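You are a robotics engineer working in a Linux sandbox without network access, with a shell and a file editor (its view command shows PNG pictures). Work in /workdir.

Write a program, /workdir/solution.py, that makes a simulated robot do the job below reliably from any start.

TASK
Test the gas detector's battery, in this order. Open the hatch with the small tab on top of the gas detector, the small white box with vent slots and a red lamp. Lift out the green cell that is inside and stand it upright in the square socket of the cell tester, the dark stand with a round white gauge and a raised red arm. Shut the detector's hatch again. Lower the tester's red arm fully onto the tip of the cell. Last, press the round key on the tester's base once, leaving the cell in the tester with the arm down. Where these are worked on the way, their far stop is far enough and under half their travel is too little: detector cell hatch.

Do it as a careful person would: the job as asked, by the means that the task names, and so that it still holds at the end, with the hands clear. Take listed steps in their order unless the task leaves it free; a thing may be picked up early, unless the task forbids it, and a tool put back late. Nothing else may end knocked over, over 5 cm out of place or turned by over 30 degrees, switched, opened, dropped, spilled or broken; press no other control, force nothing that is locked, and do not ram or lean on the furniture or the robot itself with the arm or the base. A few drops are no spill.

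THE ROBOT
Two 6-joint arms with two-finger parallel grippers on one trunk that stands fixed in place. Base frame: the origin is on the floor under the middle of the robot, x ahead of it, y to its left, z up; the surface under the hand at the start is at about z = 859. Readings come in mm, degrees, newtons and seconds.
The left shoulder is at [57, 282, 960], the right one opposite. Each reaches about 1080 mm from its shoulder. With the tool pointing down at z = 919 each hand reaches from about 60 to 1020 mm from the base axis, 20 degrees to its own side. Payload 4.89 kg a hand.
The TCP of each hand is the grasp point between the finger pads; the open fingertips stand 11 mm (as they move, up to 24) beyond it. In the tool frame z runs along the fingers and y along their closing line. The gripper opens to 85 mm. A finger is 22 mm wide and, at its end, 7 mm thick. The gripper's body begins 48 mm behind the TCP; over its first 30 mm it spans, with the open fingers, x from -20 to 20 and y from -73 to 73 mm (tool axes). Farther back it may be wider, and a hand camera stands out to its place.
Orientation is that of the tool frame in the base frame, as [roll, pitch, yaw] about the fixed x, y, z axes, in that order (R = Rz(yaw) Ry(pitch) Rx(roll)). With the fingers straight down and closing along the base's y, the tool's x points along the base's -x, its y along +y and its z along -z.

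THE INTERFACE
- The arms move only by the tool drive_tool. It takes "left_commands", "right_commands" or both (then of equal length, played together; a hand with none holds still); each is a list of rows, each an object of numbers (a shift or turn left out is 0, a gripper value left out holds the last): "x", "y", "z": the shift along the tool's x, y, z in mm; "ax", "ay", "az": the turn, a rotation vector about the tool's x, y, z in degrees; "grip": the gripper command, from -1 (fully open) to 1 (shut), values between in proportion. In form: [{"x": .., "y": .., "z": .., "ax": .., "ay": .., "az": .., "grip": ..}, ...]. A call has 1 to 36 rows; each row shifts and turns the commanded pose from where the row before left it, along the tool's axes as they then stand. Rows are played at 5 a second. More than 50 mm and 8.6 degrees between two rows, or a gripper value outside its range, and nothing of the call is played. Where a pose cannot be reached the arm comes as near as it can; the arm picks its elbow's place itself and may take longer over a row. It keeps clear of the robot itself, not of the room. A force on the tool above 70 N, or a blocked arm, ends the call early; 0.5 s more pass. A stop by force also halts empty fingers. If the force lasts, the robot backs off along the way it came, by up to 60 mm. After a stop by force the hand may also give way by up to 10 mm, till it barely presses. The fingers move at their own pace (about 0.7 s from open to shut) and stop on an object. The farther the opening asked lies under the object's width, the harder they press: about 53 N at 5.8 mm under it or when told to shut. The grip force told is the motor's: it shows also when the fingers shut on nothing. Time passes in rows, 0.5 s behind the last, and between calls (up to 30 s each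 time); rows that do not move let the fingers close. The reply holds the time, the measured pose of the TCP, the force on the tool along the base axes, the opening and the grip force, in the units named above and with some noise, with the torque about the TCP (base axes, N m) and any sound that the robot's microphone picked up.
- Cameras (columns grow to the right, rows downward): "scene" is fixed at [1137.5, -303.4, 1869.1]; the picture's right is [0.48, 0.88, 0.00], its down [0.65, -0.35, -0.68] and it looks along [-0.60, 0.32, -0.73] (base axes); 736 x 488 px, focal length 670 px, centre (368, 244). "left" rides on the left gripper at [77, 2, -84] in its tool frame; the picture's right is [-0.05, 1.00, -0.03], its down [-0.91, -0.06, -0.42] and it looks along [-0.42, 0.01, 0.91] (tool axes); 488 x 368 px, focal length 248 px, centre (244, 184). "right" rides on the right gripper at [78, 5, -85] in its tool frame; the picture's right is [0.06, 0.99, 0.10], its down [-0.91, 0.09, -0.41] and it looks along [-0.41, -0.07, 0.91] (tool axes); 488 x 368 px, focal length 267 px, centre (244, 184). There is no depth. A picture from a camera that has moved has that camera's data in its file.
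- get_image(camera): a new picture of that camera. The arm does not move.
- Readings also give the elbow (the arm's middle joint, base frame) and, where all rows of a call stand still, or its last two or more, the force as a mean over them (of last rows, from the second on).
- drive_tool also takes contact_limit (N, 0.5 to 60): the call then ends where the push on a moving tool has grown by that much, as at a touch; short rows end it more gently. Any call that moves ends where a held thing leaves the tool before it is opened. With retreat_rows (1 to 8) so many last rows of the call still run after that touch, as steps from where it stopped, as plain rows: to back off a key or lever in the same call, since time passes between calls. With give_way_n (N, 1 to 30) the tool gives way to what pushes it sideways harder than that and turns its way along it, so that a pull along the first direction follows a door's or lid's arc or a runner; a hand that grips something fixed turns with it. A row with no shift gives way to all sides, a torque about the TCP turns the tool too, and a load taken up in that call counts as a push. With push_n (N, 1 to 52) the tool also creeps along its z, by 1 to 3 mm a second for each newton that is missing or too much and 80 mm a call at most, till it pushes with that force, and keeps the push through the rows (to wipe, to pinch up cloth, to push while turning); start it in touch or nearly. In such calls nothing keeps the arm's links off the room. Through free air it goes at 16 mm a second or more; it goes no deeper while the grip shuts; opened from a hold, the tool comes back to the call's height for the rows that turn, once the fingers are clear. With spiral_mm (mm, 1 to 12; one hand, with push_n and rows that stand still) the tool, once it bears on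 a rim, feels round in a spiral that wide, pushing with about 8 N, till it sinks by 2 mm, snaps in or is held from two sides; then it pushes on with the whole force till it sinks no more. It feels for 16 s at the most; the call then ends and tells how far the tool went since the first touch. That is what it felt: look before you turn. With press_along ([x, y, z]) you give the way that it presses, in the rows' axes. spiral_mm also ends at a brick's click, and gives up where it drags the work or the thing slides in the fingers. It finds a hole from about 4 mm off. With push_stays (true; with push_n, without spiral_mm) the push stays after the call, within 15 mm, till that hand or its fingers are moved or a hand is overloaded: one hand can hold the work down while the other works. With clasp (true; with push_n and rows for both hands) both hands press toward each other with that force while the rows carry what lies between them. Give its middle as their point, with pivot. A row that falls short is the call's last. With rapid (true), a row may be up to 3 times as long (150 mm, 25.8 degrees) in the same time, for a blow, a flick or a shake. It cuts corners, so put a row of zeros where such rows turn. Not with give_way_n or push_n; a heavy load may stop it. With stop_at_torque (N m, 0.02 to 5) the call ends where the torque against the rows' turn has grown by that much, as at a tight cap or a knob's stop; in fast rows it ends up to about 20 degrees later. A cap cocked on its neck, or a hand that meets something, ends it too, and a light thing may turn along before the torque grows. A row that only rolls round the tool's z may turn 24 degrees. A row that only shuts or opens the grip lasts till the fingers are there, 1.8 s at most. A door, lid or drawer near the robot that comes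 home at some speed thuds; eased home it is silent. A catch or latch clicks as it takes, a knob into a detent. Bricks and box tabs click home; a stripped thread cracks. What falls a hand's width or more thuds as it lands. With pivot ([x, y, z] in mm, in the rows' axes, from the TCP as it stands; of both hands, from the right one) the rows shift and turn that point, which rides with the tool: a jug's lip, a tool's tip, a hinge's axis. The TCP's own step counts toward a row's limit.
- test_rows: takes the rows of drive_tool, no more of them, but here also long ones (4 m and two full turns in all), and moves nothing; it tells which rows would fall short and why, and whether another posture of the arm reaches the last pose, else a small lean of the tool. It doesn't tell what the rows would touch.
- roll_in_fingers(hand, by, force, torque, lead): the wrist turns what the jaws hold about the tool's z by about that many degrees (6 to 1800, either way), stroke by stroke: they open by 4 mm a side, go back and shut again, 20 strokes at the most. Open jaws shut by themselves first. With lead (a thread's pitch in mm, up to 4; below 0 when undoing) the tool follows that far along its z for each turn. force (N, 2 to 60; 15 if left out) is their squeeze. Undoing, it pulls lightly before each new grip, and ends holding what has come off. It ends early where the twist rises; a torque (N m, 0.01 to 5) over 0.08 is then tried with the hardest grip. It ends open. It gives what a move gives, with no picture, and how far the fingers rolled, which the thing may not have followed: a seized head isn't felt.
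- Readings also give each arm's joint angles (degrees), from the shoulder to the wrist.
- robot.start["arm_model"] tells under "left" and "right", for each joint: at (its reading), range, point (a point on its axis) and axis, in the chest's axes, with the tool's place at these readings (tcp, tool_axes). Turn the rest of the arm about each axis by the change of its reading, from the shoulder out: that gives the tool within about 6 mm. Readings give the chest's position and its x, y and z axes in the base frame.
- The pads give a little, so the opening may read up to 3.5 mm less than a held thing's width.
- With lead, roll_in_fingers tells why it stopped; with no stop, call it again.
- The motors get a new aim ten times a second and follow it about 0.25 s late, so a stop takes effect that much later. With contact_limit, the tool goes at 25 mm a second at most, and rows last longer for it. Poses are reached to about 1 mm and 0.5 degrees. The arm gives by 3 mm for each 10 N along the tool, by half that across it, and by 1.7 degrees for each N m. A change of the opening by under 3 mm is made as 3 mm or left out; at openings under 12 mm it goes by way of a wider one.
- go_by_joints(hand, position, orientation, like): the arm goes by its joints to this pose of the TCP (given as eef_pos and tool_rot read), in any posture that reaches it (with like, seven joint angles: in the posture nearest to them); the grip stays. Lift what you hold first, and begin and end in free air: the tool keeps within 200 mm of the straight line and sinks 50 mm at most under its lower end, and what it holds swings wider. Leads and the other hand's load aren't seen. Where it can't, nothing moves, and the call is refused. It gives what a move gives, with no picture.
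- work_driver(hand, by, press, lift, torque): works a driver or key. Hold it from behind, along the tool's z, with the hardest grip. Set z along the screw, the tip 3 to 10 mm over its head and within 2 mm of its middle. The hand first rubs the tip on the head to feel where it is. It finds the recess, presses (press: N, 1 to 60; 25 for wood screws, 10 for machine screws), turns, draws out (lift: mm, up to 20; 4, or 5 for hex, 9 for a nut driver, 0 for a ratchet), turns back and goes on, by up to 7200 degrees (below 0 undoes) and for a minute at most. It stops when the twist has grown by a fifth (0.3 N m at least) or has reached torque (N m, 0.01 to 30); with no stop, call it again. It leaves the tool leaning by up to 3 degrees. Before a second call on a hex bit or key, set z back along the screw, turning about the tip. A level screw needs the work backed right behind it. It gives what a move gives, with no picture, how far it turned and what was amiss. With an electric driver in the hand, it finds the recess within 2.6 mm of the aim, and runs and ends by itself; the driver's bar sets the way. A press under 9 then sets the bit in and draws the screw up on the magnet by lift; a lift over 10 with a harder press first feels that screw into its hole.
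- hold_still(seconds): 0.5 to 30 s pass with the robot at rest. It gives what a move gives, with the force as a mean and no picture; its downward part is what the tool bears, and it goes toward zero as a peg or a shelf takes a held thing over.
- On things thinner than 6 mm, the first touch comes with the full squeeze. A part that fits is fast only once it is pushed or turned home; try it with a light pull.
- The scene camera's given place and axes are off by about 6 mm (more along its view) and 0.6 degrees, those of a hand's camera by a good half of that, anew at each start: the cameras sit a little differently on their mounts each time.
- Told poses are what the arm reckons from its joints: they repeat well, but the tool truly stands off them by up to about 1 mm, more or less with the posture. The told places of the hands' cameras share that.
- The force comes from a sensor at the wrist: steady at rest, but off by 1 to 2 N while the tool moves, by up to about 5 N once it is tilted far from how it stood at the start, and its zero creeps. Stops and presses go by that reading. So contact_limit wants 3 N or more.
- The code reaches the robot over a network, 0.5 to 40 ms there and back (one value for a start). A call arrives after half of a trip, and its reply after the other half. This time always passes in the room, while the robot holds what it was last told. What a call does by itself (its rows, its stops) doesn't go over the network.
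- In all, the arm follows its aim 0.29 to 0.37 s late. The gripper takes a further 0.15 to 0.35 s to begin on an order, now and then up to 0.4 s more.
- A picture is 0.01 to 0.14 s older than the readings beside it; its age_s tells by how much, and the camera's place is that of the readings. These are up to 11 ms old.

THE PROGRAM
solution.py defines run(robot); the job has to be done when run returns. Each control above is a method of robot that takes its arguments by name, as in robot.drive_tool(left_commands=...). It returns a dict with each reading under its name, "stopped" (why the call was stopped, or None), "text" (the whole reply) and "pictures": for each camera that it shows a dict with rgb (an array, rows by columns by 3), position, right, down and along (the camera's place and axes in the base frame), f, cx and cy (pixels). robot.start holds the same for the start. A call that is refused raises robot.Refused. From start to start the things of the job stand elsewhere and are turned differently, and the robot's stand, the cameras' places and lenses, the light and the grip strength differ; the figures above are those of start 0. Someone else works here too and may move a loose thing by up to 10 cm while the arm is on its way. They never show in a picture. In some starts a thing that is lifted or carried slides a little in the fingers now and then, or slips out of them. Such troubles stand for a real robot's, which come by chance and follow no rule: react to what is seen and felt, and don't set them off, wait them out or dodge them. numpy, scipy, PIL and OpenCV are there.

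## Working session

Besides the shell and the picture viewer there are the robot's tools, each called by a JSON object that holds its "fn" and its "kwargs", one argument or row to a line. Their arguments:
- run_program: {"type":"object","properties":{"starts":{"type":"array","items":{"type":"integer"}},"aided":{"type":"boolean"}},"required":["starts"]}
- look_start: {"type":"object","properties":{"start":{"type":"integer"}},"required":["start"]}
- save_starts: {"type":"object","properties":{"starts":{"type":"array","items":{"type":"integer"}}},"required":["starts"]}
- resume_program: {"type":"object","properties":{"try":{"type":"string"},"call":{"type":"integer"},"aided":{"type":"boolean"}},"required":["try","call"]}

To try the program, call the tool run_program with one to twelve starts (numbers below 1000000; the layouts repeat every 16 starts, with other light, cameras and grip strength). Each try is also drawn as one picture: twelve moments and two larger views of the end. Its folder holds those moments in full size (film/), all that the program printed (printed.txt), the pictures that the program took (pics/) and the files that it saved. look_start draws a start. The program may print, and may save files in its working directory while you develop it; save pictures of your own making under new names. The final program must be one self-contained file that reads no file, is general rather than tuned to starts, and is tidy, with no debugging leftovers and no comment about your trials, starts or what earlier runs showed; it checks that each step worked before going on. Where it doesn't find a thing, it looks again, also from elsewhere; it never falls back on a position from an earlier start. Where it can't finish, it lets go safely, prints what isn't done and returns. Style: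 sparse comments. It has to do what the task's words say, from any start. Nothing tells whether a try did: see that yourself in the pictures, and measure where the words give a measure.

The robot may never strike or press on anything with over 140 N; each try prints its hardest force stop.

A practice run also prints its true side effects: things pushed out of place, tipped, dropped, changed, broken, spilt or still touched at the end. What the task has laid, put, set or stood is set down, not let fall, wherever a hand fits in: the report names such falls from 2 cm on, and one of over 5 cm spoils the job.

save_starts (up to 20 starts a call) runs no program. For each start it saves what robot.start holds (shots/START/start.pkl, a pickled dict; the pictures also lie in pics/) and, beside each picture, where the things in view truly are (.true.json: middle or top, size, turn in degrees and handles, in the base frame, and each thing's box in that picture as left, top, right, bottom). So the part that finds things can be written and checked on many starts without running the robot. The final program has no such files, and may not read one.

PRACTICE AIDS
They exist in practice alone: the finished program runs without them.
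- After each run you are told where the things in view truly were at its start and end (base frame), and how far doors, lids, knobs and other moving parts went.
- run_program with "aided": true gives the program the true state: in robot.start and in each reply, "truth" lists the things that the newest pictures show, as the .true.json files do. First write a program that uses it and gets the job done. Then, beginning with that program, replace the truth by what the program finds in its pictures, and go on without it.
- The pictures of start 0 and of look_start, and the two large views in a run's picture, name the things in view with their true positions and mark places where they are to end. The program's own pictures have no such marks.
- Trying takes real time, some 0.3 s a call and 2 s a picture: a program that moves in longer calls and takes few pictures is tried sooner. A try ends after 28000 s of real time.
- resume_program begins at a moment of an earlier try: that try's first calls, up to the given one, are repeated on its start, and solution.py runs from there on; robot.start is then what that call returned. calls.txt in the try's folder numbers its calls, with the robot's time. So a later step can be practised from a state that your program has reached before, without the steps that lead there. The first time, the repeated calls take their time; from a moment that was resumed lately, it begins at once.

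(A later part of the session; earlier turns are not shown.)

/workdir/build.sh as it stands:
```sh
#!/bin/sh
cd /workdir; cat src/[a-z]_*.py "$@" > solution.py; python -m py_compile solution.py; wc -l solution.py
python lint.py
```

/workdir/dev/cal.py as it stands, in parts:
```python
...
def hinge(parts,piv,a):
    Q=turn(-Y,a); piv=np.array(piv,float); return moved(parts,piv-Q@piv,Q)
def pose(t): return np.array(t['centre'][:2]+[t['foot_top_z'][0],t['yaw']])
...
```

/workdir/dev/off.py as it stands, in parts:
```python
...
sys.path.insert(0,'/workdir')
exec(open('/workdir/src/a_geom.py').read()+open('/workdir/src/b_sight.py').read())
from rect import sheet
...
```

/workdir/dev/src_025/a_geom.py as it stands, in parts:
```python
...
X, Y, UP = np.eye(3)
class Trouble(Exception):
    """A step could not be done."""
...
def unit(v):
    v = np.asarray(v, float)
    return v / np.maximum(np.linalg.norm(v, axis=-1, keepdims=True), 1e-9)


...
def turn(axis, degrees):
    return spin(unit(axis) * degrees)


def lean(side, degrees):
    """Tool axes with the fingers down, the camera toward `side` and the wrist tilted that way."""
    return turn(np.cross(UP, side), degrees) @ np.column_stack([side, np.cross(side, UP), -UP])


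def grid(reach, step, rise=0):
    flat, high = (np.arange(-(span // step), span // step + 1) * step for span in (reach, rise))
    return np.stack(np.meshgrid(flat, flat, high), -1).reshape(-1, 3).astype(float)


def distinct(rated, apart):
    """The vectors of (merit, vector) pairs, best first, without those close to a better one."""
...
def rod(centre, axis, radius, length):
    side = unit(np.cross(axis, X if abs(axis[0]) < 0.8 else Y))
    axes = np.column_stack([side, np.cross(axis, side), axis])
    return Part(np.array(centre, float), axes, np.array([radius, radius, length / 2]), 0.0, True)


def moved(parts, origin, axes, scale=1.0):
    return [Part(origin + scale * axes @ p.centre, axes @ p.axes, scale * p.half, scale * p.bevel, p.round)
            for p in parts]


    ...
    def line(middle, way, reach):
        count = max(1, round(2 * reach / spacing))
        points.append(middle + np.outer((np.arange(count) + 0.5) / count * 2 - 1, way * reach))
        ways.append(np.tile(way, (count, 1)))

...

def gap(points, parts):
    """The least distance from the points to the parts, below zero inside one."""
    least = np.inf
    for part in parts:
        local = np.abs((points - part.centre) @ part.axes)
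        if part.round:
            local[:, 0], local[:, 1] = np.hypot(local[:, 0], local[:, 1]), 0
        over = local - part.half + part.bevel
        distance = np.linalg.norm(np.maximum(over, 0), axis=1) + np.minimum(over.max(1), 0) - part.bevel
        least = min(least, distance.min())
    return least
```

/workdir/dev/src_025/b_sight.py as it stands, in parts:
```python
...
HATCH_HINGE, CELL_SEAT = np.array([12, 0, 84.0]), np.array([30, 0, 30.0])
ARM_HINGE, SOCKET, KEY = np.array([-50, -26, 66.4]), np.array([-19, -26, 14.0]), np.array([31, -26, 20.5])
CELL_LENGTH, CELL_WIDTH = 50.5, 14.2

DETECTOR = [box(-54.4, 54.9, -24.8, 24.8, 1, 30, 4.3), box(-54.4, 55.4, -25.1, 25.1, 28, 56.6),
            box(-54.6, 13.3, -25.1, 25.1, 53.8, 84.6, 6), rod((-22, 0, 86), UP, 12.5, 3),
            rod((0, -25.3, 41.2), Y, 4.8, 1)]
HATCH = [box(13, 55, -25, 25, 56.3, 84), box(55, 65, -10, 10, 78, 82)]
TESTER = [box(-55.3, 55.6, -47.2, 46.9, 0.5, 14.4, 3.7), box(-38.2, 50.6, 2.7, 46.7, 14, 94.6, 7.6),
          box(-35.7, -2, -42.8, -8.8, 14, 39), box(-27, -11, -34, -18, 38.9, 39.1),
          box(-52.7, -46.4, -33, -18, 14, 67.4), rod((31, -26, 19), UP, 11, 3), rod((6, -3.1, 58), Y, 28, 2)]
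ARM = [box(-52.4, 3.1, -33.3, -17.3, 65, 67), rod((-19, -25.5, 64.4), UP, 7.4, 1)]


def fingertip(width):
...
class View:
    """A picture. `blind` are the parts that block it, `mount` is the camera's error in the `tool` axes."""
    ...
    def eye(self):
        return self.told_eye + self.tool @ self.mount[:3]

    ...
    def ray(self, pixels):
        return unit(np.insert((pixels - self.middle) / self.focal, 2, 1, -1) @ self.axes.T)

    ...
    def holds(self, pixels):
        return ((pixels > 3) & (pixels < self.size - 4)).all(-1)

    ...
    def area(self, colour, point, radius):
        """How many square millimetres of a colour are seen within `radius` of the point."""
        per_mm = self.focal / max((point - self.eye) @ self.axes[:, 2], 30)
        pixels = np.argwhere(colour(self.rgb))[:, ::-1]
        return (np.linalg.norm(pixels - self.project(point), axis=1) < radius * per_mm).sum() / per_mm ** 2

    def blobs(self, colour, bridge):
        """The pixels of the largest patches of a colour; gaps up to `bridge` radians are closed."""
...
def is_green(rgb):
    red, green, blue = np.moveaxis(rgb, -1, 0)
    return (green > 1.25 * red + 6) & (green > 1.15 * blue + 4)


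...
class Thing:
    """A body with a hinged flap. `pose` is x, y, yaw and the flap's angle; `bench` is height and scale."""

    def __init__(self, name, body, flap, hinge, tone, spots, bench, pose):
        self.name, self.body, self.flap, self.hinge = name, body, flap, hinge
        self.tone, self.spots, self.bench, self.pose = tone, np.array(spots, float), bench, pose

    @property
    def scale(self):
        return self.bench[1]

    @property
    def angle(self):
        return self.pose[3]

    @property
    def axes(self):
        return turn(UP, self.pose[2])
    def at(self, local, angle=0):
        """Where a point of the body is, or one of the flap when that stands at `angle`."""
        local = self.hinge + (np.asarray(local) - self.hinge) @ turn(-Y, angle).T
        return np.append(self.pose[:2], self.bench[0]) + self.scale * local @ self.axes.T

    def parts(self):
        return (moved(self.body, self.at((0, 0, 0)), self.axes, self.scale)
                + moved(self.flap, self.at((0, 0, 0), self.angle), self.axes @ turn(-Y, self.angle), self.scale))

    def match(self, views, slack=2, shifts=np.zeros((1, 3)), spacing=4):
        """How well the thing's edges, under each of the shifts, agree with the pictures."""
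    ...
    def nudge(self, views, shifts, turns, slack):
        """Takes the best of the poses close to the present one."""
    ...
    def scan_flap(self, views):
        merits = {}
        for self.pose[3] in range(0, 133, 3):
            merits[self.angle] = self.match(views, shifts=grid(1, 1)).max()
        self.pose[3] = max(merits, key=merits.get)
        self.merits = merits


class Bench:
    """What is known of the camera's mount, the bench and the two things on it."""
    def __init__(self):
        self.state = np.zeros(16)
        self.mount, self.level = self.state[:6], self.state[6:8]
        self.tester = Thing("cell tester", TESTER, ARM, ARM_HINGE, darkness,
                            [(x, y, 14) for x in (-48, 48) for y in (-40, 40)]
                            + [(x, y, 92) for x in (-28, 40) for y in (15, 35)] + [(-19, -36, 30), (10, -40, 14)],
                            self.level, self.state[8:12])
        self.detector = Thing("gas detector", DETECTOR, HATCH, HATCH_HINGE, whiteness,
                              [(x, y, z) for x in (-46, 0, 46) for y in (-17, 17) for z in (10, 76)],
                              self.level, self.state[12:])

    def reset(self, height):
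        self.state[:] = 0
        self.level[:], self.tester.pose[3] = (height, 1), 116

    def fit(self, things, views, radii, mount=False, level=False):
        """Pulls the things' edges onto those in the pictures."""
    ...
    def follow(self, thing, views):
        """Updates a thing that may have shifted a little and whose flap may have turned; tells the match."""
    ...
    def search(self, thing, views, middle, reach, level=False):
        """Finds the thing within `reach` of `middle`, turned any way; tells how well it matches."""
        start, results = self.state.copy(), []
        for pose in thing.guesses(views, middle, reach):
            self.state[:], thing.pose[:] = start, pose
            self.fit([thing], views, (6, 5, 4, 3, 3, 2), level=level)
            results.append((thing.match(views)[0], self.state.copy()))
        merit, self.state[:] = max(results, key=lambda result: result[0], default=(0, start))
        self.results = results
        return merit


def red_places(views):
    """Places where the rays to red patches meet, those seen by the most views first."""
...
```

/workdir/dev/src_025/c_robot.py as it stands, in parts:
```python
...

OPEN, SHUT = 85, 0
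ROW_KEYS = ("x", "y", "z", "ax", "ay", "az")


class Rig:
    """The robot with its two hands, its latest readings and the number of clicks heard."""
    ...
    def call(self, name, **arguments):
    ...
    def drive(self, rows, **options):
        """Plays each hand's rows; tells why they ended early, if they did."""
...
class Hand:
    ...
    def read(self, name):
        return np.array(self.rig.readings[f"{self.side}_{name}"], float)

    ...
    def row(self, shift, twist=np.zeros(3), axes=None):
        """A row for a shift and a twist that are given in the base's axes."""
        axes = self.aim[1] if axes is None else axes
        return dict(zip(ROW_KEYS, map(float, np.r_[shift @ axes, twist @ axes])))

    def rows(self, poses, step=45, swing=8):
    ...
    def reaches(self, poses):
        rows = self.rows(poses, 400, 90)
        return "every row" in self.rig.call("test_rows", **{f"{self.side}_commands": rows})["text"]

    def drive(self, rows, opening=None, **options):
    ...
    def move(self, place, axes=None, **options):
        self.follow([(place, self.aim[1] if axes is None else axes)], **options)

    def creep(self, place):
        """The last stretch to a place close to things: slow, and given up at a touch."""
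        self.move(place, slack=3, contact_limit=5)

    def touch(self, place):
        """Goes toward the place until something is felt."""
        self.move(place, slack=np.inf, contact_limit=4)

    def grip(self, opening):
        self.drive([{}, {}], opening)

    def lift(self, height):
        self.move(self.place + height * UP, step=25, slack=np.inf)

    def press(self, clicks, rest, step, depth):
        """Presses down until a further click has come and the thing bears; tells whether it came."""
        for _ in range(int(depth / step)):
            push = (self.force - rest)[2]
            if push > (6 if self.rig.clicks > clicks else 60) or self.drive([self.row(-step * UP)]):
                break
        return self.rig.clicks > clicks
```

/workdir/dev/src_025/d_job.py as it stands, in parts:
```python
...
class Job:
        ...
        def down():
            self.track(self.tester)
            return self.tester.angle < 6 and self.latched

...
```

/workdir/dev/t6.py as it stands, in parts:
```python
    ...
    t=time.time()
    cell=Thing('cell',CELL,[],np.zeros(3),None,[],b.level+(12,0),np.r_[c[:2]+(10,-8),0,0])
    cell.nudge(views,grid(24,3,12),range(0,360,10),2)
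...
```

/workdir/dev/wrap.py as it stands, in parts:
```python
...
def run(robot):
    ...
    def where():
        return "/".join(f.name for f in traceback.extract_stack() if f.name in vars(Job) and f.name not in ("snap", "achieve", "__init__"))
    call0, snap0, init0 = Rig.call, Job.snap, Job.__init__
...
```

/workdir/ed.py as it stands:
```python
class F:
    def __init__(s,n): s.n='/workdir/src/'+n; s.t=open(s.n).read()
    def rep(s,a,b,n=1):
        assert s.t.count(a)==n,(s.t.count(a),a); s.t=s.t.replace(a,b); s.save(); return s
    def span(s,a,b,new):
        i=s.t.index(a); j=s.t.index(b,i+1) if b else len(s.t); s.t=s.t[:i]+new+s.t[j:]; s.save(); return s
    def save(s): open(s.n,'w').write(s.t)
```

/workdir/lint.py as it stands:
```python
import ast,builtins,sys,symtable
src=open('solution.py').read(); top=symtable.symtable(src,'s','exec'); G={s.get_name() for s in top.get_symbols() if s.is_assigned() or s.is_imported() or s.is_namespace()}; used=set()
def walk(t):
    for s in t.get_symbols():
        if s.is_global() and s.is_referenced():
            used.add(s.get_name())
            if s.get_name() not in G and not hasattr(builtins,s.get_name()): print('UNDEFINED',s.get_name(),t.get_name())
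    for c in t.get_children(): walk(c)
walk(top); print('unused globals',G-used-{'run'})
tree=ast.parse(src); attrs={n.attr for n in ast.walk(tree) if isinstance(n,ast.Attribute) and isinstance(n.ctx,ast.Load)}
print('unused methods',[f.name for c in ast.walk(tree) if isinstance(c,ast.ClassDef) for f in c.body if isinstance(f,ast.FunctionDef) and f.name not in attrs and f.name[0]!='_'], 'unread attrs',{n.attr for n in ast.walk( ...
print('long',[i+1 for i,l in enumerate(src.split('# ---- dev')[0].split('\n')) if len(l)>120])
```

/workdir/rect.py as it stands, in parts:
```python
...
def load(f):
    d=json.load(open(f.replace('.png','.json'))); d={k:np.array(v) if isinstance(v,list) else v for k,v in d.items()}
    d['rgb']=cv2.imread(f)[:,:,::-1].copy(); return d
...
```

View /workdir/pics/a.png

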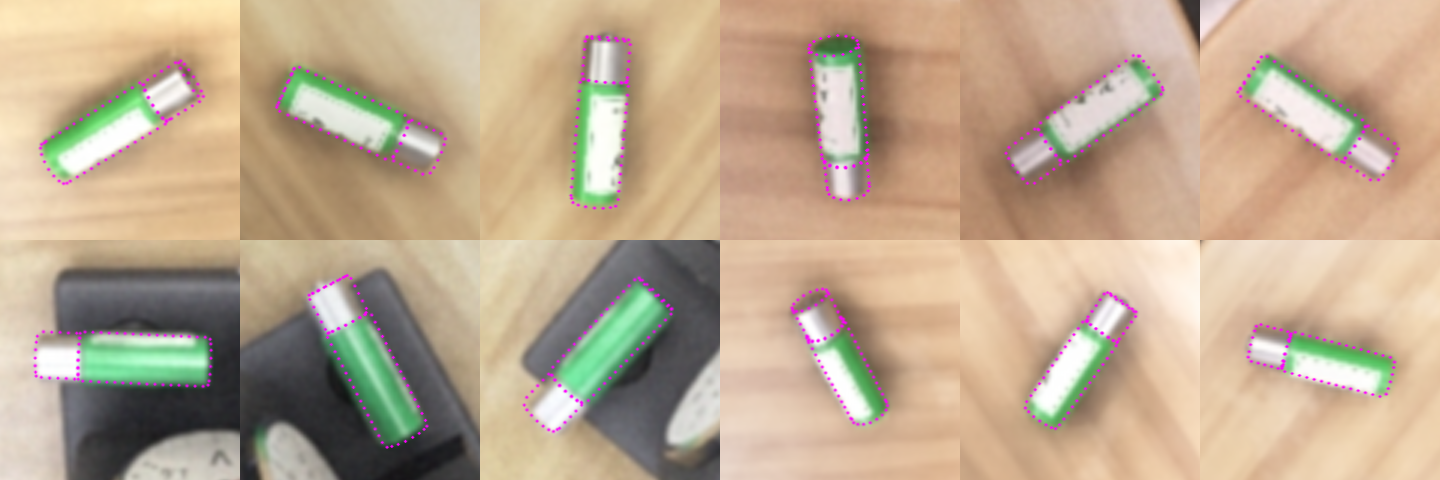

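```bash
cd /workdir && python - <<'EOF'
from ed import F
F('a_geom.py').span('\n\ndef gap(',None,'')
t=open('src/a_geom.py').read().rstrip('\n')+'\n'; open('src/a_geom.py','w').write(t)
f=F('b_sight.py')
f.rep('CELL_LENGTH, CELL_WIDTH = 50.5, 14.2','CELL_WIDTH, TAB_WIDTH, DETECTOR_WIDTH = 14.2, 20, 50')
f.rep('''rod((-19, -25.5, 64.4), UP, 7.4, 1)]
''','''rod((-19, -25.5, 64.4), UP, 7.4, 1)]
LYING_CELL = [rod((-6, 0, 7), X, 7.1, 37), rod((18.5, 0, 7), X, 6.6, 12)]
''')
f.rep('(green > 1.25 * red + 6) & (green > 1.15 * blue + 4)','(green > 1.18 * red + 6) & (green > 1.12 * blue + 6)')
f.rep('''    """A body with a hinged flap. `pose` is x, y, yaw and the flap's angle; `bench` is height and scale."""

    def __init__(self, name, body, flap, hinge, tone, spots, bench, pose):
        self.name, self.body, self.flap, self.hinge = name, body, flap, hinge
        self.tone, self.spots, self.bench, self.pose = tone, np.array(spots, float), bench, pose
''','''    """A body with a hinged flap. `pose` is x, y, yaw and the flap's angle; `bench` is height and scale.

    At its `spots` the thing stands out from the bench by its `tone`.
    """

    def __init__(self, name, bench, pose, body, flap=(), hinge=np.zeros(3), tone=None, spots=()):
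        self.name, self.bench, self.pose = name, bench, pose
        self.body, self.flap, self.hinge, self.tone, self.spots = body, flap, hinge, tone, spots
''')
f.rep("        self.merits = merits\n","").rep("        self.results = results\n","")
f.span('        self.tester = Thing(','    def reset(','''        self.tester = Thing("cell tester", self.level, self.state[8:12], TESTER, ARM, ARM_HINGE, darkness,
                            [*product((-48, 48), (-40, 40), [14]), *product((-28, 40), (15, 35), [92]),
                             (-19, -36, 30), (10, -40, 14)])
        self.detector = Thing("gas detector", self.level, self.state[12:], DETECTOR, HATCH, HATCH_HINGE, whiteness,
                              [*product((-46, 0, 46), (-17, 17), (10, 76))])

''')
f.t=f.t.rstrip('\n')+'''


def green_places(view, height):
    """Where the green patches of a picture are, if they lie at this height."""
    ways = [view.ray(blob.mean(0)) for blob in view.blobs(is_green, 0.1)]
    return [view.eye + way * (height - view.eye[2]) / way[2] for way in ways if way[2] < -0.3]


def lying_cell(views, place, scale):
    """The cell that lies near the place, its x axis toward its tip, or None."""
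    cell = Thing("cell", np.array([place[2], scale]), np.append(place[:2], (0, 0)), LYING_CELL)
    cell.nudge(views, grid(27, 3, 15), range(0, 360, 10), 2)
    foot, tip = (sum(view.area(is_green, cell.at((x, 0, 7)), 6) for view in views) for x in (-22, 22))
    cell.pose[2] += 180 * (tip > foot)
    cell.nudge(views, grid(3, 1, 3), range(-8, 9, 2), 1)
    return cell if cell.match(views)[0] > 0.3 and abs(foot - tip) > 20 + min(foot, tip) else None
'''
f.save()
f=F('c_robot.py')
f.span('    def press(self',None,'''    def press(self, clicks, rest, step, depth):
        """Presses down till the thing bears: lightly after a further click, else hard. Tells whether it did."""
        for _ in range(int(depth / step)):
            push = (self.force - rest)[2]
            if push > (6 if self.rig.clicks > clicks else 60) or self.drive([self.row(-step * UP)]):
                return True
        return False
''')
EOF
cat > src/d_scout.py <<'EOF'


# ---------------------------------------------------------------- getting about and looking

SURVEY = [(420, -200), (480, 60), (620, -120), (620, 140), (320, 100), (330, -330), (600, -380)]
PARKED = (400, 480)
RIGHT_BASE = np.array([60, -420, 0])
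BEFORE_TESTER = (10, -115, 0)


class Scout:
    """Finds the things with the right hand's camera and keeps track of them."""

    def __init__(self, robot):
        self.rig, self.bench = Rig(robot), Bench()
        self.left, self.right = self.rig.left, self.rig.right
        self.tester, self.detector = self.bench.tester, self.bench.detector
        self.survey_height = (self.left.place[2] + self.right.place[2]) / 2 + 30
        self.held, self.clearest, self.latest = None, {}, {}
        first = self.snap()
        self.far = [first]
        self.lens, self.gaze = (first.eye - self.right.place) @ first.tool, first.axes[:, 2] @ first.tool

    @property
    def scale(self):
        return self.tester.scale

    @property
    def front(self):
        """The way that the tester's gauge faces."""
        return -self.tester.axes[:, 1]

    def route(self, place, axes):
        """The right hand's way to a pose over the tops of the things, or None if it is out of reach."""
        def over(point, inward):
            rise = max(self.bench.level[0] + 140 * self.scale + (55 if self.held else 32) - point[2], 0)
            return point + rise * UP + inward * rise * unit((RIGHT_BASE - point) * (1, 1, 0))

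        start, start_axes = self.right.aim
        for inward in (0, 0.7):
            poses = [(over(start, inward), start_axes), (over(place, inward), axes), (place, axes)]
            if self.right.reaches(poses):
                return poses
        return None

    def travel(self, place, axes, opening=None, poses=None):
        poses = poses or self.route(place, axes)
        if not poses:
            raise Trouble("the place is out of the right hand's reach")
        self.right.follow(poses, opening=opening)
        if opening is not None and abs(self.right.width - opening) > 3:
            self.right.grip(opening)

    def snap(self, camera="right"):
        picture = self.rig.call("get_image", camera=camera)["pictures"][camera]
        blind = self.left.parts() + self.right.parts()
        return View(picture, blind, self.right.axes, self.bench.mount) if camera == "right" else View(picture, blind)

    def look(self, target, side, stands, distance=230):
        """Pictures of a point from each (bearing from `side`, tilt), leaning as far as the reach needs."""
        views = []
        for bearing, tilt in stands:
            for extra in range(0, 41, 8):
                axes = turn(np.cross(UP, RIGHT_BASE - target), extra) @ lean(turn(UP, bearing) @ side, tilt)
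                place = target - axes @ (self.lens + distance * self.gaze)
                poses = self.route(place, axes)
                if poses:
                    self.travel(place, axes, None if self.held else OPEN, poses)
                    views.append(self.snap())
                    break
        return views

    def survey(self, spot):
        self.right.move(np.append(spot, self.survey_height), lean(-X, 0), slack=np.inf)
        self.far = self.far[-2:] + [self.snap()]

    def find_tester(self):
        bench, tester = self.bench, self.tester
        others = [self.snap("left"), self.snap("scene")]
        self.left.move(np.append(PARKED, self.survey_height), lean(-X, 0), slack=100)
        self.survey(SURVEY[0])
        for spot in SURVEY[1:]:
            self.survey(spot)
            for place in red_places(others + self.far)[:3]:
                bench.reset(place[2] - 92)
                if bench.search(tester, self.far, place, 70, level=True) > 0.32:
                    near = self.look(tester.at((-10, -10, 60)), self.front, ((-40, -15), (0, 12), (60, 0)))
                    tester.nudge(near, grid(30, 5, 30), (-6, 0, 6), 5)
                    bench.fit([tester], near, (12, 10, 8, 8, 6, 5, 4, 3, 2), mount=True, level=True)
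                    self.clearest[tester] = bench.follow(tester, near)
                    if self.clearest[tester] > 0.42:
                        return near
        raise Trouble("the cell tester was not found")

    def find_things(self):
        bench, tester, detector = self.bench, self.tester, self.detector
        near, close = self.find_tester(), []
        for spot in SURVEY[2:]:
            detector.pose[3] = 0
            if bench.search(detector, self.far + near + close, tester.pose, 400) > 0.25:
                close = self.look(detector.at((0, 0, 65)), self.front, ((0, 12), (45, -10), (90, 12)))
                bench.search(detector, close, detector.pose.copy(), 90)
                self.clearest[detector] = bench.follow(detector, close)
                if self.clearest[detector] > 0.4:
                    bench.fit([tester, detector], near + close, (5, 4, 3, 3, 2, 2, 1.5, 1.5), mount=True, level=True)
                    return
            self.survey(spot)
        raise Trouble("the gas detector was not found")

    def track(self, thing):
        """Looks at a thing anew, and seeks it if it has been moved."""
        for distance in (230, 260, 300, 230):
            if thing is self.detector:
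                views = self.look(thing.at((15, 0, 65)), thing.axes[:, 0], ((-50, 0), (0, 12)), distance)
            else:
                target = thing.at((-10, 40, 80) if self.held else (-10, -10, 60))
                views = self.look(target, self.front, ((45, 0), (0, 10)), distance)
            before, self.latest[thing] = thing.pose.copy(), views
            if self.bench.follow(thing, views) > 0.68 * self.clearest[thing]:
                return
            thing.pose[:] = before
            if self.bench.search(thing, views, before, 150) < 0.5 * self.clearest[thing]:
                thing.pose[:] = before
        raise Trouble(f"the {thing.name} is no longer to be seen")

    def glance(self, thing):
        """Makes sure from where the hand is that the thing has stayed in its place."""
        shifts = grid(16, 2)
        merits = thing.match([self.snap()], 2, shifts)
        if merits.max() < 0.5 * self.clearest[thing] or np.linalg.norm(shifts[merits.argmax()]) > 3:
            raise Trouble(f"the {thing.name} has been moved")

    def cell_seen_in(self, thing, seat):
        return any(view.area(is_green, thing.at(seat + 32 * UP), 11) > 6 for view in self.latest[thing])

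    def seek_cell(self):
        """A fallen cell, sought all round the tester, or None."""
        for spot in (BEFORE_TESTER, (-170, -110, 0), (-130, 70, 0), (110, 40, 0)):
            target = self.tester.at(spot) + 12 * UP
            for view in self.look(target, self.front, ((0, -10),), 360):
                rated = [(-np.linalg.norm(place - target), place) for place in green_places(view, target[2])]
                for place in distinct([pair for pair in rated if pair[0] > -220], 40)[:2]:
                    views = self.look(place, self.front, ((-50, -20), (0, 0), (60, -20)), 280)
                    cell = lying_cell(views, place, self.scale)
                    if cell:
                        return cell
        return None
EOF
rm src/d_job.py; cat > src/e_job.py <<'EOF'


# ---------------------------------------------------------------- the job

# Where the held cell will bear, in the tool's axes, and the tool's tilt for setting it down.
Held = namedtuple("Held", "foot tilt")


class Job(Scout):
    def __init__(self, robot):
        super().__init__(robot)
        self.left_hold, self.drawn = None, np.zeros(3)

    def achieve(self, thing, attempt, done, tries):
        """Makes the attempt and looks at the thing, until `done` accepts what was felt and seen."""
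        trouble = Trouble(f"the {thing.name} did not end up as it should")
        for _ in range(tries):
            try:
                felt = attempt()
            except Trouble as mishap:
                felt, trouble = None, mishap
                print(f"Looking again: {mishap}.")
                self.withdraw()
            self.track(thing)
            if done(felt):
                return
        raise trouble

    def withdraw(self):
        if not self.right.holds(CELL_WIDTH * self.scale):
            self.held = None
        if not self.held and 4 < self.right.width < 26:
            self.right.grip(self.right.width + 14)
        self.right.lift(45)

    def stand_clear(self):
        """Sets down whatever the hands hold and takes them away."""
        for action in (self.withdraw, self.set_cell_down, self.return_detector, self.let_go):
            try:
                action()
            except Trouble as trouble:
                print(f"While standing clear: {trouble}.")

    # -- holding the detector

    def steady(self, place):
        self.left_hold = place
        self.left.creep(place)
        self.left.grip(SHUT)
        if not self.left.holds(DETECTOR_WIDTH * self.scale):
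            raise Trouble("the left hand did not get hold of the detector")

    def hold_rear(self):
        if self.left_hold is None:
            axes, place = lean(-self.detector.axes[:, 0], 45), self.detector.at((-42, 0, 45))
            self.left.follow([(place - 110 * axes[:, 2] + 30 * UP, axes), (place - 65 * axes[:, 2], axes)], opening=74)
            self.steady(place)

    def let_go(self, park=True):
        """The left hand sets the detector down, opens and goes clear."""
        left = self.left
        if self.left_hold is not None:
            if left.place[2] > self.left_hold[2] + 2 and left.width < 60:
                left.move(np.append(left.aim[0][:2], self.left_hold[2]), slack=np.inf, contact_limit=30)
            left.grip(OPEN)
            self.left_hold = None
            left.move(left.place - 75 * left.axes[:, 2], slack=np.inf)
        if park:
            height = max(min(self.bench.level[0] + 200, self.survey_height), left.place[2])
            left.follow([(np.append(spot, height), left.axes) for spot in (left.place[:2], PARKED)], slack=np.inf)

    def slide_detector(self, shift):
        self.hold_rear()
        self.left.move(self.left.aim[0] + shift, step=8)
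        self.detector.pose[:2] += shift[:2]
        self.drawn += shift

    def return_detector(self):
        if self.drawn.any():
            self.slide_detector(-self.drawn)

    def way_into_reach(self):
        """How far the detector has to be drawn toward the robot for the right hand to work its tab."""
        detector = self.detector
        way = unit(np.cross(UP, self.tester.at((0, 0, 0)) - detector.at((0, 0, 0))))
        way *= -np.sign(way[0])
        for shift in np.outer((0, 40, 70, 100), way):
            if self.right.reaches([(detector.at((70, 0, 175)) + shift, lean(detector.axes[:, 0], 12))]):
                break
        return shift

    def take_hold(self):
        """Leaves the detector within reach, its hatch out of the catch and its rear in the left hand."""
        try:
            if self.left_hold is not None:
                self.let_go()
            shift = np.zeros(3) if self.drawn.any() else self.way_into_reach()
            if shift.any():
                self.slide_detector(shift)
                self.let_go()
                self.track(self.detector)
            if self.detector.angle < 5:
                self.unlatch()
            self.hold_rear()
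        except Trouble:
            self.withdraw()
            self.let_go()
            raise

    # -- the hatch

    def unlatch(self):
        """Pulls the tab out of its catch while the left hand straddles the detector and holds it down."""
        left, right, detector = self.left, self.right, self.detector
        ahead, across, _ = detector.axes.T
        axes = lean(ahead, 13)
        tab = detector.at((55, 0, 78), detector.angle) + 1.5 * ahead - 8 * UP - axes @ (-11, 0, TIP)
        straddle = detector.at((12, 0, 91)) - 20 * ahead - 36 * UP
        self.travel(tab + 70 * UP + 45 * ahead, axes, OPEN)
        left.move(straddle + 110 * UP, lean(-ahead, 5))
        self.glance(detector)
        left.move(straddle + 60 * UP, opening=70)
        self.steady(straddle)
        right.move(tab + 25 * UP + 10 * ahead, opening=36)
        right.creep(tab)
        self.pull_tab(across)
        right.grip(36)
        right.follow([(right.place + 14 * (ahead + UP), axes), (tab + 70 * UP + 45 * ahead, axes)])
        self.let_go(park=False)

    def pull_tab(self, across):
        left, right = self.left, self.right
        left_rest, rest, left_start, start = left.force, right.force, left.place, right.place
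        right.grip(SHUT)
        twist = 0
        for _ in range(24):
            pull, push = (rest - right.force)[2], (left.force - left_rest)[2]
            rise, left_rise = (right.place - start)[2], (left.place - left_start)[2]
            if rise > 13 + 0.3 * max(pull, 0) or right.width < 14 or left_rise < -6:
                break
            # The left hand answers the pull and its moment, so that the detector stays flat on the bench.
            sink = np.clip((min(61, 1.15 * pull + 4 + 5 * max(left_rise - 0.7, 0)) - push) / 2.8, -12, 3)
            nod = 0.085 * (pull + 3) - twist
            stopped = self.rig.drive({left: [left.row(-sink * UP, nod * across)], right: [right.row(2 * UP)]})
            twist = 0 if stopped else twist + nod
        self.rig.drive({hand: hand.rows([(hand.place, hand.axes)])[:1] for hand in (left, right)})

    def swing(self, goal):
        """Pinches the tab lightly and leads it round the hinge."""
        right, detector = self.right, self.detector
        (ahead, across, _), angle = detector.axes.T, detector.angle

        def leaning(degrees):
            return lean(ahead, 12 + 0.22 * degrees)

        def outward(degrees):
            return 20 * unit(turn(-across, degrees) @ ahead - leaning(degrees)[:, 2])

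        axes, corner = leaning(angle), 1 if angle + goal < 124 else -1
        slant = np.radians(np.clip(78 - 45 * corner - 1.22 * angle, -45, 45))
        place = detector.at((57, 0, 80 - 4 * np.tan(slant)), angle) - axes @ (-11 * corner, 0, TIP)
        self.travel(place - 45 * axes[:, 2], axes, 36)
        right.move(place + outward(angle))
        right.creep(place)
        right.grip(TAB_WIDTH * self.scale - 3)
        if not right.holds(TAB_WIDTH * self.scale):
            raise Trouble("the fingers missed the hatch's tab")
        offset = (place - detector.at((61, 0, 80), angle)) @ axes
        right.follow([(detector.at((61, 0, 80), a) + leaning(a) @ offset, leaning(a))
                      for a in np.linspace(angle, goal, 12)[1:]])
        right.grip(36)
        right.move(right.place + outward(goal))

    def press_hatch(self):
        axes = lean(self.detector.axes[:, 0], 12)
        shut, ajar = (self.detector.at((60, 0, 84), a) - axes @ (11, 0, TIP) for a in (0, self.detector.angle))
        self.travel(shut + 50 * UP, axes, SHUT)
        self.right.move(ajar + 5 * UP)
        clicks, rest = self.rig.clicks, self.right.force
        self.right.touch(shut - 3 * UP)
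        home = self.right.press(clicks, rest, 2, 40)
        self.right.lift(60)
        return home

    def open_hatch(self):
        def attempt():
            if self.left_hold is None or self.detector.angle < 5:
                self.take_hold()
            else:
                self.swing(64 if self.detector.angle < 50 else 131)

        self.achieve(self.detector, attempt, lambda _: self.detector.angle > 120 and self.left_hold is not None, 8)

    def shut_hatch(self):
        def attempt():
            if self.detector.angle < 14:
                return self.press_hatch()
            self.swing(60 if self.detector.angle > 80 else 6)
            return False

        self.track(self.detector)
        self.achieve(self.detector, attempt, lambda home: home and self.detector.angle < 3.5, 6)
        self.return_detector()
        self.let_go()

    # -- the cell

    def pinch_cell(self, place, axes, foot, tilt):
        right = self.right
        self.travel(place - 85 * axes[:, 2], axes, 26)
        right.creep(place)
        right.grip(SHUT)
        if not right.holds(CELL_WIDTH * self.scale):
            raise Trouble("the fingers found no cell")
        self.held = Held((foot - right.place) @ right.axes * (1, 0, 1), tilt)
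        right.move(right.place + 34 * UP, step=6)

    def release_cell(self):
        self.right.grip(CELL_WIDTH * self.scale + 5)
        self.held = None
        self.right.lift(110)

    def set_cell_down(self, side=None):
        if self.held:
            axes = lean(self.front if side is None else side, self.held.tilt)
            place = self.tester.at(BEFORE_TESTER) - axes @ self.held.foot
            self.travel(place + 70 * UP, axes)
            self.right.touch(place - 10 * UP)
            self.release_cell()

    def lift_cell_out(self):
        ahead = self.detector.axes[:, 0]
        axes = lean(ahead, 22)
        place = self.detector.at((30, 0, 56)) + 7.5 * UP - TIP * axes[:, 2]
        self.pinch_cell(place, axes, self.detector.at(CELL_SEAT), 22)
        self.right.move(place + 90 * UP + 30 * ahead, step=20)

    def pick_cell_up(self, cell):
        """Takes a lying cell aslant by its tip; where there is no room for that, lays it before the tester."""
        tip, wanted, middle = cell.axes[:, 0], self.tester.axes[:, 0], cell.at((0, 0, 0))
        if np.linalg.norm(middle - self.tester.at(BEFORE_TESTER)) < 30 and tip @ wanted > 0.93:
            cell.bench[0], axes = self.bench.level[0], lean(-tip, -45)
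            self.pinch_cell(cell.at((20, 0, 2)) - axes @ (-11, 0, TIP), axes, cell.at((-24.5, 0, 7)), 45)
        else:
            sign = 1 if tip @ self.front > 0 else -1
            self.pinch_cell(middle + (TIP + 3) * UP, lean(sign * tip, 0), middle, 0)
            self.set_cell_down(sign * wanted)

    def insert_cell(self):
        right, side = self.right, turn(UP, 12) @ self.front
        axes = lean(side, self.held.tilt)
        seated = self.tester.at(SOCKET) - axes @ self.held.foot

        def sunk():
            if not right.holds(CELL_WIDTH * self.scale):
                raise Trouble("the cell slipped out of the fingers")
            return right.place[2] < seated[2] + 13

        self.travel(seated + 90 * UP, axes)
        self.glance(self.tester)
        # The cell may have slid between the pads, so the socket is felt for along that line.
        for shift in (0, 8, -8):
            right.move(seated + shift * side + 42 * UP)
            right.touch(seated + shift * side - 5 * UP)
            if not sunk():
                right.drive([{}] * 3, push_n=6, spiral_mm=6, press_along=(-UP @ right.axes).tolist())
            if sunk():
                self.release_cell()
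                return
            right.lift(15)
        raise Trouble("the cell did not go into the socket")

    def move_cell(self):
        def attempt():
            if not self.held:
                self.track(self.detector)
                fallen = None if self.cell_seen_in(self.detector, CELL_SEAT) else self.seek_cell()
                if fallen:
                    self.pick_cell_up(fallen)
                else:
                    self.lift_cell_out()
            if self.held and self.held.tilt:
                self.insert_cell()
            self.set_cell_down()

        self.achieve(self.tester, attempt, lambda _: not self.held and self.cell_seen_in(self.tester, SOCKET), 6)

    # -- the tester

    def sweep_arm(self):
        right, tester = self.right, self.tester
        axes = lean(self.front, 15)
        arc = [tester.at(ARM_HINGE + (48, 0, 2), a) - 7 * tester.axes[:, 0] - TIP * axes[:, 2]
               for a in np.linspace(max(tester.angle, 10) + 17, 8, 20)]
        self.travel(arc[0] + 50 * UP, axes, SHUT)
        self.glance(tester)
        right.creep(arc[0])
        clicks, rest = self.rig.clicks, right.force
        right.follow([(place, axes) for place in arc[1:]])
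        home = right.press(clicks, rest, 2, 40)
        right.lift(70)
        return home

    def lower_arm(self):
        self.achieve(self.tester, self.sweep_arm, lambda home: home and self.tester.angle < 6, 3)

    def push_key(self):
        right, tester = self.right, self.tester
        axes = lean(turn(UP, 45) @ self.front, 28)
        place = tester.at(KEY) - axes @ (9, 0, TIP)
        self.travel(place + 90 * UP, axes, SHUT)
        self.glance(tester)
        right.move(place + 10 * UP)
        clicks, rest = self.rig.clicks, right.force
        right.move(place + 2 * UP)
        pressed = right.press(clicks, rest, 1.5, 24)
        right.lift(120)
        return pressed

    def press_key(self):
        clicks = self.rig.clicks
        # Only the approach is tried again: the key is to be pressed once.
        self.achieve(self.tester, self.push_key, lambda pressed: pressed is not None, 3)
        if self.rig.clicks == clicks:
            raise Trouble("no click came from the key")
        if self.tester.angle > 6:
            raise Trouble("the red arm did not stay down")


def run(robot):
    job = Job(robot)
    steps = [("finding the things", job.find_things), ("opening the hatch", job.open_hatch),
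             ("standing the cell in the tester", job.move_cell), ("shutting the hatch", job.shut_hatch),
             ("lowering the red arm", job.lower_arm), ("pressing the key", job.press_key)]
    for i, (_, step) in enumerate(steps):
        try:
            step()
        except Trouble as trouble:
            print(f"Stopped, as {trouble}. Not done: {', '.join(name for name, _ in steps[i:])}.")
            break
    else:
        print("The cell has been tested.")
    job.stand_clear()
EOF
python - <<'EOF'
from ed import F
F('c_robot.py').rep('OPEN, SHUT = 85, 0\n','OPEN, SHUT = 85, 0\nTIP = 24  # how far the nearly shut fingertips stand beyond the TCP\n')
t=open('dev/wrap.py').read()
t=t.replace('f.name in vars(Job)','f.name in dir(Job)')
open('dev/wrap.py','w').write(t)
EOF
sed -i "s/Thing('cell',CELL,\[\],np.zeros(3),None,\[\],b.level+(12,0),np.r_\[c\[:2\]+(10,-8),0,0\])/Thing('cell',b.level+(12,0),np.r_[c[:2]+(10,-8),0,0],CELL)/" dev/t6.py; ./build.sh; python dev/t6.py | head -22
```

```text
1078 solution.py
unused globals set()
unused methods [] unread attrs set()
long []
023_start129 socket [69, 99] empty [0, 0] bay [63, 64] empty [0, 0]
023_start130 socket [75, 108] empty [0, 0] bay [55, 65] empty [0, 0]
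023_start131 socket [39, 80] empty [0, 0] bay [53, 47] empty [0, 0]
023_start132 socket [28, 79] empty [0, 0] bay [39, 32] empty [0, 0]
023_start133 socket [38, 88] empty [0, 0] bay [34, 38] empty [0, 0]
023_start134 socket [76, 111] empty [0, 0] bay [64, 69] empty [0, 0]
023_start135 socket [32, 81] empty [0, 0] bay [79, 56] empty [0, 0]
023_start136 socket [49, 78] empty [0, 0] bay [35, 40] empty [0, 0]
023_start137 socket [59, 101] empty [0, 0] bay [60, 49] empty [0, 0]
023_start140 socket [49, 92] empty [0, 0] bay [46, 52] empty [0, 0]
023_start141 socket [15, 62] empty [0, 0] bay [25, 13] empty [0, 0]
023_start143 socket [43, 85] empty [0, 0] bay [59, 46] empty [0, 0]
024_start135 socket [49, 87] empty [0, 0] bay [61, 40] empty [0, 0]
024_start143 socket [39, 84] empty [0, 0] bay [60, 46] empty [0, 0]
024_start15 socket [50, 81] empty [0, 0] bay [63, 58] empty [0, 0]
025_start200 socket [53, 89] empty [0, 0] bay [49, 41] empty [0, 0]
025_start201 socket [20, 55] empty [0, 0] bay [33, 16] empty [0, 0]
025_start202 socket [35, 74] empty [0, 0] bay [46, 41] empty [0, 0]
025_start203 socket [70, 100] empty [0, 0] bay [56, 54] empty [0, 0]
025_start204 socket [32, 71] empty [0, 0] bay [43, 41] empty [0, 0]
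025_start205 socket [22, 75] empty [0, 0] bay [21, 23] empty [0, 0]
    -8 [ 321.2 -443.7   -0.6] 59
```

```bash
cd /workdir && python - <<'EOF'
from ed import F
f=F('e_job.py')
f.rep('''# Where the held cell will bear, in the tool's axes, and the tool's tilt for setting it down.
Held = namedtuple("Held", "foot tilt")''','''# The point that the held cell will rest on, in the tool's axes, and how the tool has to stand for that:
# its bearing from the tester's front and its tilt. Held without tilt, the cell lies.
Held = namedtuple("Held", "foot bearing tilt")''')
f.span('    def pinch_cell(','    # -- the tester','''    def pinch_cell(self, place, axes, foot, bearing, tilt):
        right = self.right
        self.travel(place - 85 * axes[:, 2], axes, 26)
        right.creep(place)
        right.grip(SHUT)
        if not right.holds(CELL_WIDTH * self.scale):
            raise Trouble("the fingers found no cell")
        self.held = Held((foot - right.place) @ right.axes * (1, 0, 1), bearing, tilt)
        right.move(right.place + 34 * UP, step=6)

    def lift_cell_out(self):
        ahead = self.detector.axes[:, 0]
        axes = lean(ahead, 22)
        place = self.detector.at((30, 0, 56)) + 7.5 * UP - TIP * axes[:, 2]
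        self.pinch_cell(place, axes, self.detector.at(CELL_SEAT), 12, 22)
        self.right.move(place + 90 * UP + 30 * ahead, step=20)

    def pick_cell_up(self, cell):
        """Takes a lying cell aslant by its tip if it lies ready before the tester, else by its middle."""
        tip, middle = cell.axes[:, 0], cell.at((0, 0, 0))
        if np.linalg.norm(middle - self.tester.at(BEFORE_TESTER)) < 30 and tip @ self.tester.axes[:, 0] > 0.93:
            cell.bench[0], axes = self.bench.level[0], lean(-tip, -45)
            self.pinch_cell(cell.at((20, 0, 2)) - axes @ (-11, 0, TIP), axes, cell.at((-24.5, 0, 7)), 12, 45)
        else:
            sign = 1 if tip @ self.front > 0 else -1
            self.pinch_cell(middle + (TIP + 3) * UP, lean(sign * tip, 0), middle, 90 * sign, 0)

    def fetch_cell(self):
        self.track(self.detector)
        fallen = None if self.cell_seen_in(self.detector, CELL_SEAT) else self.seek_cell()
        if fallen:
            self.pick_cell_up(fallen)
        else:
            self.lift_cell_out()

    def resting_pose(self, spot):
        """The pose of the right hand in which the held cell rests on a spot given in the tester's axes."""
        axes = lean(turn(UP, self.held.bearing) @ self.front, self.held.tilt)
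        return self.tester.at(spot) - axes @ self.held.foot, axes

    def release_cell(self):
        self.right.grip(CELL_WIDTH * self.scale + 5)
        self.held = None
        self.right.lift(110)

    def set_cell_down(self):
        if self.held:
            place, axes = self.resting_pose(BEFORE_TESTER)
            self.travel(place + 70 * UP, axes)
            self.right.touch(place - 10 * UP)
            self.release_cell()

    def insert_cell(self):
        right, (seated, axes) = self.right, self.resting_pose(SOCKET)

        def sunk():
            if not right.holds(CELL_WIDTH * self.scale):
                raise Trouble("the cell slipped out of the fingers")
            return right.place[2] < seated[2] + 13

        self.travel(seated + 90 * UP, axes)
        self.glance(self.tester)
        # The cell may have slid between the pads, so the socket is felt for along that line.
        for shift in np.outer((0, 8, -8), np.cross(UP, axes[:, 1])):
            right.move(seated + shift + 42 * UP)
            right.touch(seated + shift - 5 * UP)
            if not sunk():
                right.drive([{}] * 3, push_n=6, spiral_mm=6, press_along=(-UP @ right.axes).tolist())
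            if sunk():
                self.release_cell()
                return
            right.lift(15)
        raise Trouble("the cell did not go into the socket")

    def move_cell(self):
        def attempt():
            if not self.held:
                self.fetch_cell()
            if self.held.tilt:
                self.insert_cell()
            else:
                self.set_cell_down()

        self.achieve(self.tester, attempt, lambda _: not self.held and self.cell_seen_in(self.tester, SOCKET), 6)

''')
EOF
cat > dev/fault.py <<'EOF'


import os
MODE = {200: ("drop", .6), 201: ("drop", .5), 202: ("drop", .1), 203: ("slide", 9), 204: ("moved", 1), 205: ("slide", -6), 143: ("moved", -1), 135: ("giveup", 0)}
KEYS = %s
_init = Job.__init__
def init(self, robot):
    _init(self, robot)
    p = np.array(robot.start["left_eef_pos"])
    n = min(KEYS, key=lambda k: np.linalg.norm(p - KEYS[k]))
    self.mode = MODE.get(n, (None, 0)) if np.linalg.norm(p - KEYS[n]) < 2 else (None, 0)
    print("fault", self.mode); self.fired = set()
Job.__init__ = init
def once(self, kind, tag):
    if self.mode[0] == kind and tag not in self.fired:
        self.fired.add(tag); return True
_ins, _open, _key = Job.insert_cell, Job.open_hatch, Job.press_key
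def insert_cell(self):
    right, k = self.right, self.mode[1]
    if once(self, "drop", 0):
        goal, axes = self.resting_pose(SOCKET)
        right.move(right.place + k * (goal - right.place) * (1, 1, 0), axes if k > 0.4 else None)
        right.drive([{}] * 4, 30); right.grip(SHUT)
    if once(self, "slide", 0):
        goal, axes = self.resting_pose(SOCKET)
        self.held.foot[:] += k * np.cross(UP, axes[:, 1]) @ axes
    if once(self, "moved", 0):
        self.tester.pose[:3] += k * np.array([-70, -40, 12])
    if self.mode[0] == "giveup": raise Trouble("test")
    return _ins(self)
def open_hatch(self):
    if once(self, "moved", 1): self.detector.pose[:3] += self.mode[1] * np.array([-60, 70, -20])
    return _open(self)
def press_key(self):
    if once(self, "moved", 2): self.tester.pose[:3] += self.mode[1] * np.array([20, -10, 3])
    return _key(self)
Job.insert_cell, Job.open_hatch, Job.press_key = insert_cell, open_hatch, press_key
EOF
python - <<'EOF'
import pickle,glob
K={}
for f in glob.glob('/workdir/runs/02[345]_*/data.pkl'):
    K[int(f.split('start')[1].split('/')[0])]=pickle.load(open(f,'rb'))[0]['hands']['left'][0].round().tolist()
t=open('/workdir/dev/fault.py').read(); open('/workdir/dev/fault.py','w').write(t.replace('%s',str(K)))
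EOF
./build.sh dev/fault.py dev/wrap.py
```

```text
1169 solution.py
unused globals {'sys', 'os'}
unused methods [] unread attrs set()
long [1088, 1089]
```

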